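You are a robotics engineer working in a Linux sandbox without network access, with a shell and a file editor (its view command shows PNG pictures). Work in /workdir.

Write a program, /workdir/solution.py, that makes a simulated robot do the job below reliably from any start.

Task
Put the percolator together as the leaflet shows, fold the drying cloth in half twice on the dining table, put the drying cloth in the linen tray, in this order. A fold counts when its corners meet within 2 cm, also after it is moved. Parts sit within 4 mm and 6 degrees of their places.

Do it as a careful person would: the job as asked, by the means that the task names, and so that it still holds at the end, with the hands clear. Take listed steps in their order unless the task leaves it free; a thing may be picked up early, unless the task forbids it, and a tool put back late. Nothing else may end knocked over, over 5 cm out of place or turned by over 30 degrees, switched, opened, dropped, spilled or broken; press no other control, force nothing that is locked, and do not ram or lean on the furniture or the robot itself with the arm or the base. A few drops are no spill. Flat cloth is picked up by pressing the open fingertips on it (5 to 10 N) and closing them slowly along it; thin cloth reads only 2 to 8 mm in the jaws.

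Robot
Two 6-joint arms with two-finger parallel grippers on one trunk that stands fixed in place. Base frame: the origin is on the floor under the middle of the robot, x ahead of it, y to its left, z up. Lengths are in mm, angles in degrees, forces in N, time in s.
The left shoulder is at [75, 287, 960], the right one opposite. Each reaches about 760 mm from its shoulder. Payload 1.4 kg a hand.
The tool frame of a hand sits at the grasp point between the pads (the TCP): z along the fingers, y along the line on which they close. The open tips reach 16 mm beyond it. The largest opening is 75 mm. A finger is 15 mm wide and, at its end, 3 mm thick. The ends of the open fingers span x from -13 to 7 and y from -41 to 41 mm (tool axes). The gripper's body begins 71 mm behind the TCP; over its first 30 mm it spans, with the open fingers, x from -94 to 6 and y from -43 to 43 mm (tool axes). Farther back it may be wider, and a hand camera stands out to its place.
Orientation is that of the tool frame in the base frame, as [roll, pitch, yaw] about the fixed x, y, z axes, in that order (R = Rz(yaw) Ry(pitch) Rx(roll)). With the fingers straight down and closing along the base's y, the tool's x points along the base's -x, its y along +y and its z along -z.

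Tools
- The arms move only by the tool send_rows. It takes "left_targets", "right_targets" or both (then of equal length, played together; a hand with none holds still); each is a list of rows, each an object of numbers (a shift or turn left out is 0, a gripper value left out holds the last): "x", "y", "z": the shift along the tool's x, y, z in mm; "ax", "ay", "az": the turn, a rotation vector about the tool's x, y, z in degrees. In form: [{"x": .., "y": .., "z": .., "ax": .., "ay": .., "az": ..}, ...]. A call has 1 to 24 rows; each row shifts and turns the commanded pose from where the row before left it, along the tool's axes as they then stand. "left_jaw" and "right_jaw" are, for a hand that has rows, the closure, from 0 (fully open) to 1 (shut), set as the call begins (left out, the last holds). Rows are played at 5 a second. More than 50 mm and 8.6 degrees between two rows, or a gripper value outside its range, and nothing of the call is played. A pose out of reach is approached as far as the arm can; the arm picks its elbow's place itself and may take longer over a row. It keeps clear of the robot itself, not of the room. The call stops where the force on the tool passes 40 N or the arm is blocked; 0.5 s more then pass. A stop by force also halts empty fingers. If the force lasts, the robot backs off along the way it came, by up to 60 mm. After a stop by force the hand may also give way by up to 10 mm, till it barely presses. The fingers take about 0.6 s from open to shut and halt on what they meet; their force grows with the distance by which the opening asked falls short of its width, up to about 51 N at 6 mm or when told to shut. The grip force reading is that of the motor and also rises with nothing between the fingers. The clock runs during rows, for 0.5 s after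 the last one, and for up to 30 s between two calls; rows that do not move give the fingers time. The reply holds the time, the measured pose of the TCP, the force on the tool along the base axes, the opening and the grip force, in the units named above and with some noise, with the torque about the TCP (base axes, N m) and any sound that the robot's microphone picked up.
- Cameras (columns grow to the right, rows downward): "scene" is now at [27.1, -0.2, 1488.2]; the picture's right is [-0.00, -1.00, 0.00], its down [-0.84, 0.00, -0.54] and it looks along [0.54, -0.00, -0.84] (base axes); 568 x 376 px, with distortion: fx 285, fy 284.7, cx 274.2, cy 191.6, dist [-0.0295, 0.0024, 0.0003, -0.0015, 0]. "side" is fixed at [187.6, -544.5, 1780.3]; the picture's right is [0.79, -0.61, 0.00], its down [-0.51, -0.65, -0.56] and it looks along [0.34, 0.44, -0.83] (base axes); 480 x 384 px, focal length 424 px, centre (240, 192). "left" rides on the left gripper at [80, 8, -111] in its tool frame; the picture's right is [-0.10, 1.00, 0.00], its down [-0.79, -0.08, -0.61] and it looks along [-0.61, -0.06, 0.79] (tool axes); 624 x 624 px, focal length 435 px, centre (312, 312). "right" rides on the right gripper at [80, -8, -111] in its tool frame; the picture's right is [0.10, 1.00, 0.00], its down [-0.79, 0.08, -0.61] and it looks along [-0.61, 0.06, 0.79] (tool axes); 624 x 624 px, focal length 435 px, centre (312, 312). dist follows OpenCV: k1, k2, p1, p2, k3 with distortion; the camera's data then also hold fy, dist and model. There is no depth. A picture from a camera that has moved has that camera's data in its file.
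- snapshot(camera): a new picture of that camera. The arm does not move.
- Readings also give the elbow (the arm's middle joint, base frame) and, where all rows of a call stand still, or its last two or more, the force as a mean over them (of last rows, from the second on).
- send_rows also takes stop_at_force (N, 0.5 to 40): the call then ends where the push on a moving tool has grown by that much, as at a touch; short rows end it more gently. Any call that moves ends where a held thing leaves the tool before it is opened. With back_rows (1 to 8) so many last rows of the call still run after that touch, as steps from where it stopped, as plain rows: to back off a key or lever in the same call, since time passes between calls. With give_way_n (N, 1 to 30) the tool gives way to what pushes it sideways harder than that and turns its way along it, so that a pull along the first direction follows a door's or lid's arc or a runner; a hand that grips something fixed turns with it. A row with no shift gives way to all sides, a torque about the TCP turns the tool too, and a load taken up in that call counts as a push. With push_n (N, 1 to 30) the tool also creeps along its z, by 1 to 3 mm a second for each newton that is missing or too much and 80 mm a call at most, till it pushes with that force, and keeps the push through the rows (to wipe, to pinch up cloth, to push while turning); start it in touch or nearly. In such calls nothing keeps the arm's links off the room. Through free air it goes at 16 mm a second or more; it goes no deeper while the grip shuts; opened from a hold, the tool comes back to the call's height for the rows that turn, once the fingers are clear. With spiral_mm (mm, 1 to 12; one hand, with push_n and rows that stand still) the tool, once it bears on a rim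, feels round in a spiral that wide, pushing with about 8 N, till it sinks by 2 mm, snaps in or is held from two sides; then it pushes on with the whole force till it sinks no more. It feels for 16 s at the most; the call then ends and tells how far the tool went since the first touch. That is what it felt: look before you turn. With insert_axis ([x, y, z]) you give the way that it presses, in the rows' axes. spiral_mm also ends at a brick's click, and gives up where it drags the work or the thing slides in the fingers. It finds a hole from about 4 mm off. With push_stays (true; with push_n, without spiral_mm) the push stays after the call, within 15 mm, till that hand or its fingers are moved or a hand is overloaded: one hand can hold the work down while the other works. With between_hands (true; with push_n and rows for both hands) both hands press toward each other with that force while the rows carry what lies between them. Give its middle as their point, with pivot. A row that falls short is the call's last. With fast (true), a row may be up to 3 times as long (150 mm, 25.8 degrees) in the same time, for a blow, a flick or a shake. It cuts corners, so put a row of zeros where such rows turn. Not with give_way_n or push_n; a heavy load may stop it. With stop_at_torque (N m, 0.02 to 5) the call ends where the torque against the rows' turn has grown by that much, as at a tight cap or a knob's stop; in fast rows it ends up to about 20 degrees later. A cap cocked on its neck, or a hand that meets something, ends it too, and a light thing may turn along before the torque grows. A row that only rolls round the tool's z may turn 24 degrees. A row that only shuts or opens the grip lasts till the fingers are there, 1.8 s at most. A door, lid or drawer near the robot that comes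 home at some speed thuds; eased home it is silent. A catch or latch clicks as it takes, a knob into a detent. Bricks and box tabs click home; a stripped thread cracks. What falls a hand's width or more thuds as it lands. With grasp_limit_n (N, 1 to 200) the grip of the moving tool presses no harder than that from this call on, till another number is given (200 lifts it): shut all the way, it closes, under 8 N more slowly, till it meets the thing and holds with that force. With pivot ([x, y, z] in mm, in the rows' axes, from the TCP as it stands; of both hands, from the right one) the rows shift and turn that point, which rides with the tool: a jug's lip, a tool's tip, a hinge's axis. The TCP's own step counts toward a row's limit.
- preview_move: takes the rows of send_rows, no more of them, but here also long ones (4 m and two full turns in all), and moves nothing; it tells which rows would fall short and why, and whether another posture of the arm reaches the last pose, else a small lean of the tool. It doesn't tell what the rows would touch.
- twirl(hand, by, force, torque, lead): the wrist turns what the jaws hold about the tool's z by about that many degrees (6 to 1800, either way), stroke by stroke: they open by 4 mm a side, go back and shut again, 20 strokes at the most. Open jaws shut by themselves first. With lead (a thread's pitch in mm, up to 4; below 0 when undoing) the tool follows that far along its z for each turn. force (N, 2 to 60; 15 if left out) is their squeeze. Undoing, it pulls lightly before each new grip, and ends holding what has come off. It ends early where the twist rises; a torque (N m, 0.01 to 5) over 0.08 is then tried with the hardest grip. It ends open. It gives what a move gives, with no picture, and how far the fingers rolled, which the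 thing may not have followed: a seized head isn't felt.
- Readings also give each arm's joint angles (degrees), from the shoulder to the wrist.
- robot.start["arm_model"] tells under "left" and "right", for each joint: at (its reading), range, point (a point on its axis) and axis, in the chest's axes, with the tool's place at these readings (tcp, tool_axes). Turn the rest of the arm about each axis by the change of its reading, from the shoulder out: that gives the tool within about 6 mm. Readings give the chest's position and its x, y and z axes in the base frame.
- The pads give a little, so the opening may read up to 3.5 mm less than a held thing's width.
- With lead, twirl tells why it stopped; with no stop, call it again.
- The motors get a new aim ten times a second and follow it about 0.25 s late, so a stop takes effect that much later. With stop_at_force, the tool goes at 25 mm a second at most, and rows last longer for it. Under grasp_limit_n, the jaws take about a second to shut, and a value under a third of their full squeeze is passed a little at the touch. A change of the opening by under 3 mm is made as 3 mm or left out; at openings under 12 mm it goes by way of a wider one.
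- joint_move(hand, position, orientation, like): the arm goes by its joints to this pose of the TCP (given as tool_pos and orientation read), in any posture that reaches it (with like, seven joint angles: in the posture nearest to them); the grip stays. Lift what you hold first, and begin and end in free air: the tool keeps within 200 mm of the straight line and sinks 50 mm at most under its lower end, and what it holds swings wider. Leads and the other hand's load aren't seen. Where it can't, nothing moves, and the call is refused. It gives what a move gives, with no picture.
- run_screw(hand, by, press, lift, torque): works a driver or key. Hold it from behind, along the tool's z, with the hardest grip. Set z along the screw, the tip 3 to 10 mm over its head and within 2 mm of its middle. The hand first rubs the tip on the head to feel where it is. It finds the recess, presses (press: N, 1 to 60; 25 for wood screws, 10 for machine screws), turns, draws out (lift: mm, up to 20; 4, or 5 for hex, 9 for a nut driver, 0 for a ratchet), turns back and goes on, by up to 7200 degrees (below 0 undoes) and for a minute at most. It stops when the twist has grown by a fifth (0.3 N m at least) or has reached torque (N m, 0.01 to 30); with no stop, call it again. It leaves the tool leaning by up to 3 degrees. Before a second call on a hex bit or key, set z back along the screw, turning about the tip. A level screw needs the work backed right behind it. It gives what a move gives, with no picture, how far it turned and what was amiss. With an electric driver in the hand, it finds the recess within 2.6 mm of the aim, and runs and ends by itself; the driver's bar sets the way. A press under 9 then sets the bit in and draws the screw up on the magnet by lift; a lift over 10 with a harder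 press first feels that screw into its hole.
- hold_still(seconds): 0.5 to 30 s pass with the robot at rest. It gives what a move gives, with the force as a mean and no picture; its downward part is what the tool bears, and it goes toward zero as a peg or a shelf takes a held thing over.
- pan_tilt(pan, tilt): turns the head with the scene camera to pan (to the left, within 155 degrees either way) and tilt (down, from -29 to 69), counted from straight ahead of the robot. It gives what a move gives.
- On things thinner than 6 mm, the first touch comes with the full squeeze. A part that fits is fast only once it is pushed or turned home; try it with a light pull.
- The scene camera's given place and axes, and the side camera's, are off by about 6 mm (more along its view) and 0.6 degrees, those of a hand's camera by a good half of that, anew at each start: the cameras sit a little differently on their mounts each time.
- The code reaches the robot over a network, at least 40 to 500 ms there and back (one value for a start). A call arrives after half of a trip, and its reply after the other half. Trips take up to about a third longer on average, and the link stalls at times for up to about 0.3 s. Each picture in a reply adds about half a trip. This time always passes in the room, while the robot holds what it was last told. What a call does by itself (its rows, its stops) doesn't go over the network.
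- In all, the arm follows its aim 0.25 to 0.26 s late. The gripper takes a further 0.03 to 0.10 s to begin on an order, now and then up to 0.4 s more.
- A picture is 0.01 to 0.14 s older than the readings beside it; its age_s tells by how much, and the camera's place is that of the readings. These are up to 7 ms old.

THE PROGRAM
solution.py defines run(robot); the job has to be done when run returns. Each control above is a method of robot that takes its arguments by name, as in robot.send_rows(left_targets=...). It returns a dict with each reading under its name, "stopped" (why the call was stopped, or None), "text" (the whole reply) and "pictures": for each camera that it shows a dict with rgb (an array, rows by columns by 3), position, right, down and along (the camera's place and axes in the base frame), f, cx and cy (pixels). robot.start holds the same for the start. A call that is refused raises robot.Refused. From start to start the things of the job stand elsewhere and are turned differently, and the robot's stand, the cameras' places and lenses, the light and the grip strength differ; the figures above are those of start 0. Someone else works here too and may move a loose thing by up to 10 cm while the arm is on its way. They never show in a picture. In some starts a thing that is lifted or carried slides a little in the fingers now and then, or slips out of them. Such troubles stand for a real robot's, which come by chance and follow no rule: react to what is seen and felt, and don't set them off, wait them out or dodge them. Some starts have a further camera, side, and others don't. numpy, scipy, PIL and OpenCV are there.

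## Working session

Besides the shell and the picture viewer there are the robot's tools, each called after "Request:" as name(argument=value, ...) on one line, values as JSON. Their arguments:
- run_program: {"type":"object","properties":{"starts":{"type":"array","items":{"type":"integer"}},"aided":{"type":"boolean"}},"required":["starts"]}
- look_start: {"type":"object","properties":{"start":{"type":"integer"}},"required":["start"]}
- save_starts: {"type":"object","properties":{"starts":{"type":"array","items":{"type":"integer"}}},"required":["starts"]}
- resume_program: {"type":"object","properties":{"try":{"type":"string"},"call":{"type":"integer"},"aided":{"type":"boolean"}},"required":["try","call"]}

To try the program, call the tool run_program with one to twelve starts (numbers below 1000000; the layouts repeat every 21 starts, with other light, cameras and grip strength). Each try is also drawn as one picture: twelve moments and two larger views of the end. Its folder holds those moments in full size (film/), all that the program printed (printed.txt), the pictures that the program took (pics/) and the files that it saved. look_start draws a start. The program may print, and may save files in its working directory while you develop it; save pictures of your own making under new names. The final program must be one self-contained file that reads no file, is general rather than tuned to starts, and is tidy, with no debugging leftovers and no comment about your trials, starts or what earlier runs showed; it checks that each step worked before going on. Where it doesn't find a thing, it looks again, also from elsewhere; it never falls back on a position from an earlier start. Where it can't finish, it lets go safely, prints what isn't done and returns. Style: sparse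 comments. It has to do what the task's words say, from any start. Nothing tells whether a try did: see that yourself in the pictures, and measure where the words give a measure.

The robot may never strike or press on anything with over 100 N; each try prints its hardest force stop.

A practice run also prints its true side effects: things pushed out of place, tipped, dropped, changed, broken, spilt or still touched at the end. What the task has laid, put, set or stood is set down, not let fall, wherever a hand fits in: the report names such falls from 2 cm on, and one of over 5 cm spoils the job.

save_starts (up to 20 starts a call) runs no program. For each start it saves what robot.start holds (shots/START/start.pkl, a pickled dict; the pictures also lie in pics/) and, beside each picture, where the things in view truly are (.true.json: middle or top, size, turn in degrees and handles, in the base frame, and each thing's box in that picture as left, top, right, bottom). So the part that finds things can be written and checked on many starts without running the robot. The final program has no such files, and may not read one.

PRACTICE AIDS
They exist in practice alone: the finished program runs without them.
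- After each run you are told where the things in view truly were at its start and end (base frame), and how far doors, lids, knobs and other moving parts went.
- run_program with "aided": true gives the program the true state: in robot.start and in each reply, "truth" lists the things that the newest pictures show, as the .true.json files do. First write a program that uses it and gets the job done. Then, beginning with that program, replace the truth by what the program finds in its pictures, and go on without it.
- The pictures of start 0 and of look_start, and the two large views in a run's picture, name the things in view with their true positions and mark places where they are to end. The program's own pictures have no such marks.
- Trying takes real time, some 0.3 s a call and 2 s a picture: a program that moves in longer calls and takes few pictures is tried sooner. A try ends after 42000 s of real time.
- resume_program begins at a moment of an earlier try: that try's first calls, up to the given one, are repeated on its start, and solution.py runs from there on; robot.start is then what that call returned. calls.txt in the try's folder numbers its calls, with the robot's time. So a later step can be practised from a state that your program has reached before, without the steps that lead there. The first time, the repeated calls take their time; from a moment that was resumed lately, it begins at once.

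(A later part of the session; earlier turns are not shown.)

```bash
cd /workdir && cat dev/src/a_core.py
```

```text
"""Put the percolator together, fold the drying cloth twice and lay it in the linen tray."""
import contextlib
import itertools
from collections import namedtuple

import cv2
import numpy as np
from scipy.ndimage import distance_transform_edt
from scipy.spatial.transform import Rotation

TABLE = 750.0
EYE = np.eye(3)
UP = EYE[2]
DEG = np.pi / 180
MATCH = 0.5


class Trouble(Exception):
    """A step has failed."""


def rot(vector):
    return Rotation.from_rotvec(np.reshape(vector, (-1, 3))).as_matrix().reshape(np.shape(vector) + (3,))


def rotvec(matrix):
    return Rotation.from_matrix(np.reshape(matrix, (-1, 3, 3))).as_rotvec().reshape(np.shape(matrix)[:-1])


def norm(v):
    return np.linalg.norm(v, axis=-1)


def unit(v):
    return v / (norm(v)[..., None] + 1e-12)


def skew(v):
    return np.cross(EYE, v)


def heading(v):
    return np.arctan2(v[..., 1], v[..., 0]) / DEG


def level(yaw):
    return np.stack([np.cos(yaw * DEG), np.sin(yaw * DEG), 0.0 * yaw], -1)


def grid(*axes):
    return np.stack(np.meshgrid(*axes, indexing="ij"), -1).astype(float)


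def polyline(corners, step):
    corners = np.array(corners, float)
    return np.vstack([np.linspace(a, b, int(norm(b - a) / step) + 2) for a, b in zip(corners, corners[1:])])


def facing(yaw, pitch, spin=0.0):
    """Tool axes with the fingers leaning out from straight down by pitch, toward yaw."""
    turns = [rot(np.multiply.outer(angle, axis) * DEG) for angle, axis in ((yaw, UP), (180.0 - pitch, EYE[1]), (spin, UP))]
    return turns[0] @ turns[1] @ turns[2]


def twists(point, axes):
    """Twists (v, w) of shifts along, and of turns about, three axes through a point."""
    return np.block([[axes, skew(point) @ axes], [np.zeros((3, 3)), axes]])


class Belief:
    """One Gaussian over all that is uncertain: arm errors, camera errors and the places of things."""

    def __init__(self):
        self.mean, self.cov, self.index = np.zeros(0), np.zeros((0, 0)), {}

    def __getitem__(self, name):
        return self.mean[self.index[name]]

    def reset(self, name, mean, spread):
        if name not in self.index:
            self.index[name] = slice(len(self.mean), len(self.mean) + len(spread))
            self.mean, self.cov = np.pad(self.mean, (0, len(spread))), np.pad(self.cov, (0, len(spread)))
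        i = self.index[name]
        self.mean[i] = mean
        self.cov[i, :] = self.cov[:, i] = 0
        self.cov[i, i] = np.diag(np.square(spread))

    def loosen(self, names, spread):
        """Allow for a change that these blocks have all made alike."""
        change = sum(self.place(name, np.diag(spread)) for name in names)
        self.cov = self.cov + change.T @ change

    def place(self, name, block):
        """Widen the derivatives by one block to derivatives by the whole state."""
        whole = np.zeros((len(block), len(self.mean)))
        whole[:, self.index[name]] = block
        return whole

    def save(self):
        return self.mean.copy(), self.cov.copy()

    def restore(self, saved):
        self.mean, self.cov = saved[0].copy(), saved[1].copy()

    def update(self, prior, rows, misses):
        """One Gauss-Newton step from the prior; rows and misses are in standard deviations."""
        mean, cov = prior
        basis, rows = np.linalg.qr(rows)
        misses = basis.T @ misses + rows @ (self.mean - mean)
        gain = np.linalg.solve(rows @ cov @ rows.T + np.eye(len(rows)), rows @ cov).T
        keep = np.eye(len(mean)) - gain @ rows
        self.mean, self.cov = mean + gain @ misses, keep @ cov @ keep.T + gain @ gain.T


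class Arm:
    """Kinematics of one arm, and where its tool truly is."""

    JOINTS = [0, 1, 3, 4, 5, 6]
    MASSES = np.triu(np.tile([1.2, 1.0, 0.4, 0.4, 0.7], (5, 1)))
    ERRORS = np.r_[np.array([0.9, 0.3, 0.35, 4.0, 2.4, 2.2]) * DEG,      # zero points
                   np.array([0.05, 0.04, 0.27, 0.9, 0.5]) * DEG,         # sag per N m
                   np.full(5, 0.15 * DEG),                               # backlash
                   20, 6, 3.5, 0.4 * DEG, 0.6 * DEG,                     # place of the base
                   0.8, 0.8, 0.8,                                        # link lengths
                   4, 4, 4,                                              # drift as the elbow straightens
                   1.2, 1.2, 1.2, np.full(3, 0.3 * DEG)]                 # seat of the hand
    SOFTNESS = np.array([0.7, 0.72, 0.75, 4.8, 4.3, 4.5]) * DEG           # give per N m
    PLAY = np.r_[np.array([0.09, 0.015, 0.025, 0.04, 0.07, 0.04]) * DEG, 0.2, 0.2, 0.2]

    def __init__(self, side, start, belief):
        self.side, self.belief = side, belief
        self.mirror = 1 if side == "right" else -1
        model, chest = start["arm_model"][side], np.array(start["chest position"])
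        self.zero = np.array(model["at"])[self.JOINTS] * DEG
        self.limits = (np.array(model["range"])[self.JOINTS] + [[3, -3], [3, -3], [12, -3], [3, -3], [4, -4], [4, -4]]).T * DEG
        self.points = np.array(model["point"])[self.JOINTS] + chest
        self.axes = unit(np.array(model["axis"])[self.JOINTS])
        self.skews = [skew(axis) for axis in self.axes]
        self.tcp = np.array(model["tcp"]) + chest
        self.tcp_axes = rot(rotvec(np.array(model["tool_axes"]).T))
        self.base = self.points[0]
        self.read(start)
        p, R = picture_pose(start["pictures"][side])
        self.mount = (p - self.p) @ self.R, self.R.T @ R
        self.aim, self.load = (self.p, self.R), None
        belief.reset(side, 0, self.ERRORS)
        belief.reset(side + " play", 0, self.PLAY)
        belief.reset(side + " mount", 0, [4, 3.5, 4.5] + [0.35 * DEG] * 3)
        # Over the middle of the table, the readings are off by degrees but only by a few millimetres.
        for offset in ([330, 0, 830], [440, 110, 830], [440, -110, 830]):
            chain, (basis, _) = self.errors(self.solve(self.base * [1, 1, 0] + offset, facing(0, 5))[0])
            belief.update(belief.save(), belief.place(side, (basis[:, :3] + np.cross(basis[:, 3:], chain[0])).T / 4), np.zeros(3))
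        self.first_doubt = belief.cov[belief.index[side], belief.index[side]].copy()

    def doubt(self):
        """Trust what has been learned about this arm a little less."""
        block = self.belief.index[self.side]
        self.belief.cov[block, block] += 0.1 * self.first_doubt

    def read(self, reply):
        self.p = np.array(reply[self.side + "_tool_pos"])
        self.R = Rotation.from_euler("xyz", reply[self.side + "_orientation"], degrees=True).as_matrix()
        self.q = np.array(reply[self.side + "_joint angles"])[self.JOINTS] * DEG
        self.width = reply[self.side + "_gripper_width"]
        self.force = np.array(reply[self.side + "_ft_force"])
        self.basis = self.errors(self.q)[1]

    def chain(self, q):
        """Tool place, tool axes, joint axes and joint points for a batch of joint angles."""
        R, shift, axes, points = np.broadcast_to(EYE, q.shape[:-1] + (3, 3)), 0, [], []
        for i, K in enumerate(self.skews):
            axes.append(R @ self.axes[i])
            points.append(R @ self.points[i] + shift)
            angle = (q[..., i] - self.zero[i])[..., None, None]
            R = R @ (EYE + np.sin(angle) * K + (1 - np.cos(angle)) * (K @ K))
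            shift = points[-1] - R @ self.points[i]
        return R @ self.tcp + shift, R @ self.tcp_axes, np.stack(axes, -2), np.stack(points, -2)

    def errors(self, q):
        """The chain at these joint angles, and the tool's twists per unit of each arm error and of play."""
        p, R, axes, points = chain = self.chain(q)
        joints = np.concatenate([np.cross(points, axes), axes], -1)
        centres = np.concatenate([(points[..., 1:3, :] + points[..., 2:4, :]) / 2, points[..., 4:, :],
                                  (p + R @ [-40, 0, -90])[..., None, :]], -2)
        levers = self.MASSES @ centres - self.MASSES.sum(1)[:, None] * points[..., 1:, :]
        torque = -0.00981 * np.cross(axes[..., 1:, :], levers)[..., 2:]
        links = unit(np.diff(points[..., 1:5, :], axis=-2)) @ np.eye(3, 6)
        base = np.broadcast_to(twists(self.base, EYE).T, joints.shape)
        drift = np.eye(3, 6) * np.maximum(1.5 - q[..., 2, None, None] / (60 * DEG), 0) ** 3
        loaded, tool = joints[..., 1:, :], R.swapaxes(-1, -2)
        seat = [tool @ np.eye(3, 6), np.concatenate([np.cross(p[..., None, :], tool), tool], -1)]
        return chain, (np.concatenate([joints, loaded * torque, loaded * np.tanh(torque / 0.05), base[..., :5, :], links, drift, *seat], -2),
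                       np.concatenate([joints, base[..., :3, :]], -2))

    def corrected(self, p, R, basis):
        twist = self.belief[self.side] @ basis[0] + self.belief[self.side + " play"] @ basis[1]
        return p + twist[..., :3] + np.cross(twist[..., 3:], p), rot(twist[..., 3:]) @ R

    def pose(self):
        return self.corrected(self.p, self.R, self.basis)

    def tip(self):
        p, R = self.pose()
        return p + 16 * R[:, 2]

    def twist(self):
        return self.belief.place(self.side, self.basis[0].T) + self.belief.place(self.side + " play", self.basis[1].T)

    def true_chain(self, q):
        chain, basis = self.errors(q)
        return self.corrected(*chain[:2], basis) + chain[2:]

    def solve(self, p, R, lever=200.0, chain=None):
        """Joint angles for a batch of true poses, and by how much they miss; a short lever lets the tool lean."""
        p, R = np.broadcast_arrays(np.asarray(p, float)[..., None], R)
        p = p[..., 0]
        q = np.zeros(p.shape[:-1] + (6,)) + np.array([0, 30, 90, 45, 90, 0]) * DEG
        q[..., 0] = heading(p - 150 * R[..., 2] - self.base) * DEG * self.axes[0, 2]
        for k in range(24):
            p0, R0, axes, points = (chain or self.true_chain)(q) if k > 5 else self.chain(q)
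            miss = np.concatenate([p - p0, lever * rotvec(R @ R0.swapaxes(-1, -2))], -1)[..., None]
            if k > 5 and np.abs(miss).max() < 0.03:
                break
            J = np.concatenate([np.cross(axes, p0[..., None, :] - points), lever * axes], -1)
            pull = (J @ miss)[..., 0]
            J = J * ~((q <= self.limits[0]) & (pull < 0) | (q >= self.limits[1]) & (pull > 0))[..., None]
            step = np.linalg.solve(J @ J.swapaxes(-1, -2) + 100 * np.eye(6), J @ miss)[..., 0]
            q = np.clip(q + step / np.maximum(1, np.abs(step).max(-1, keepdims=True) / 0.35), *self.limits)
        return q, norm(miss[..., 0])

    def stance(self, tip, R, chain=None):
        """The pose nearest to these tool axes in which the fingertips reach this place."""
        for _ in range(2):
            R = (chain or self.true_chain)(self.solve(tip - 16 * R[..., 2], R, 25, chain)[0])[1]
        return tip - 16 * R[..., 2], R

    def lead(self, force):
        """The shift and turn of the command that make the fingertips press with this force where they are."""
        p, R, axes, points = self.chain(self.q)
        led_p, led_R = self.chain(self.q + self.SOFTNESS * (np.cross(axes, self.tip() - points) @ force) / 1000)[:2]
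        return led_p - p, led_R @ R.T

    def reading_for(self, p, R):
        """What the readings say when the tool is truly at these poses."""
        chain, basis = self.errors(self.solve(p, R)[0])
        true_p, true_R = self.corrected(*chain[:2], basis)
        return p + chain[0] - true_p, chain[1] @ true_R.swapaxes(-1, -2) @ R


def picture_pose(picture):
    axes = np.array([picture["right"], picture["down"], picture["along"]], float).T
    return np.array(picture["position"], float), rot(rotvec(axes))
```

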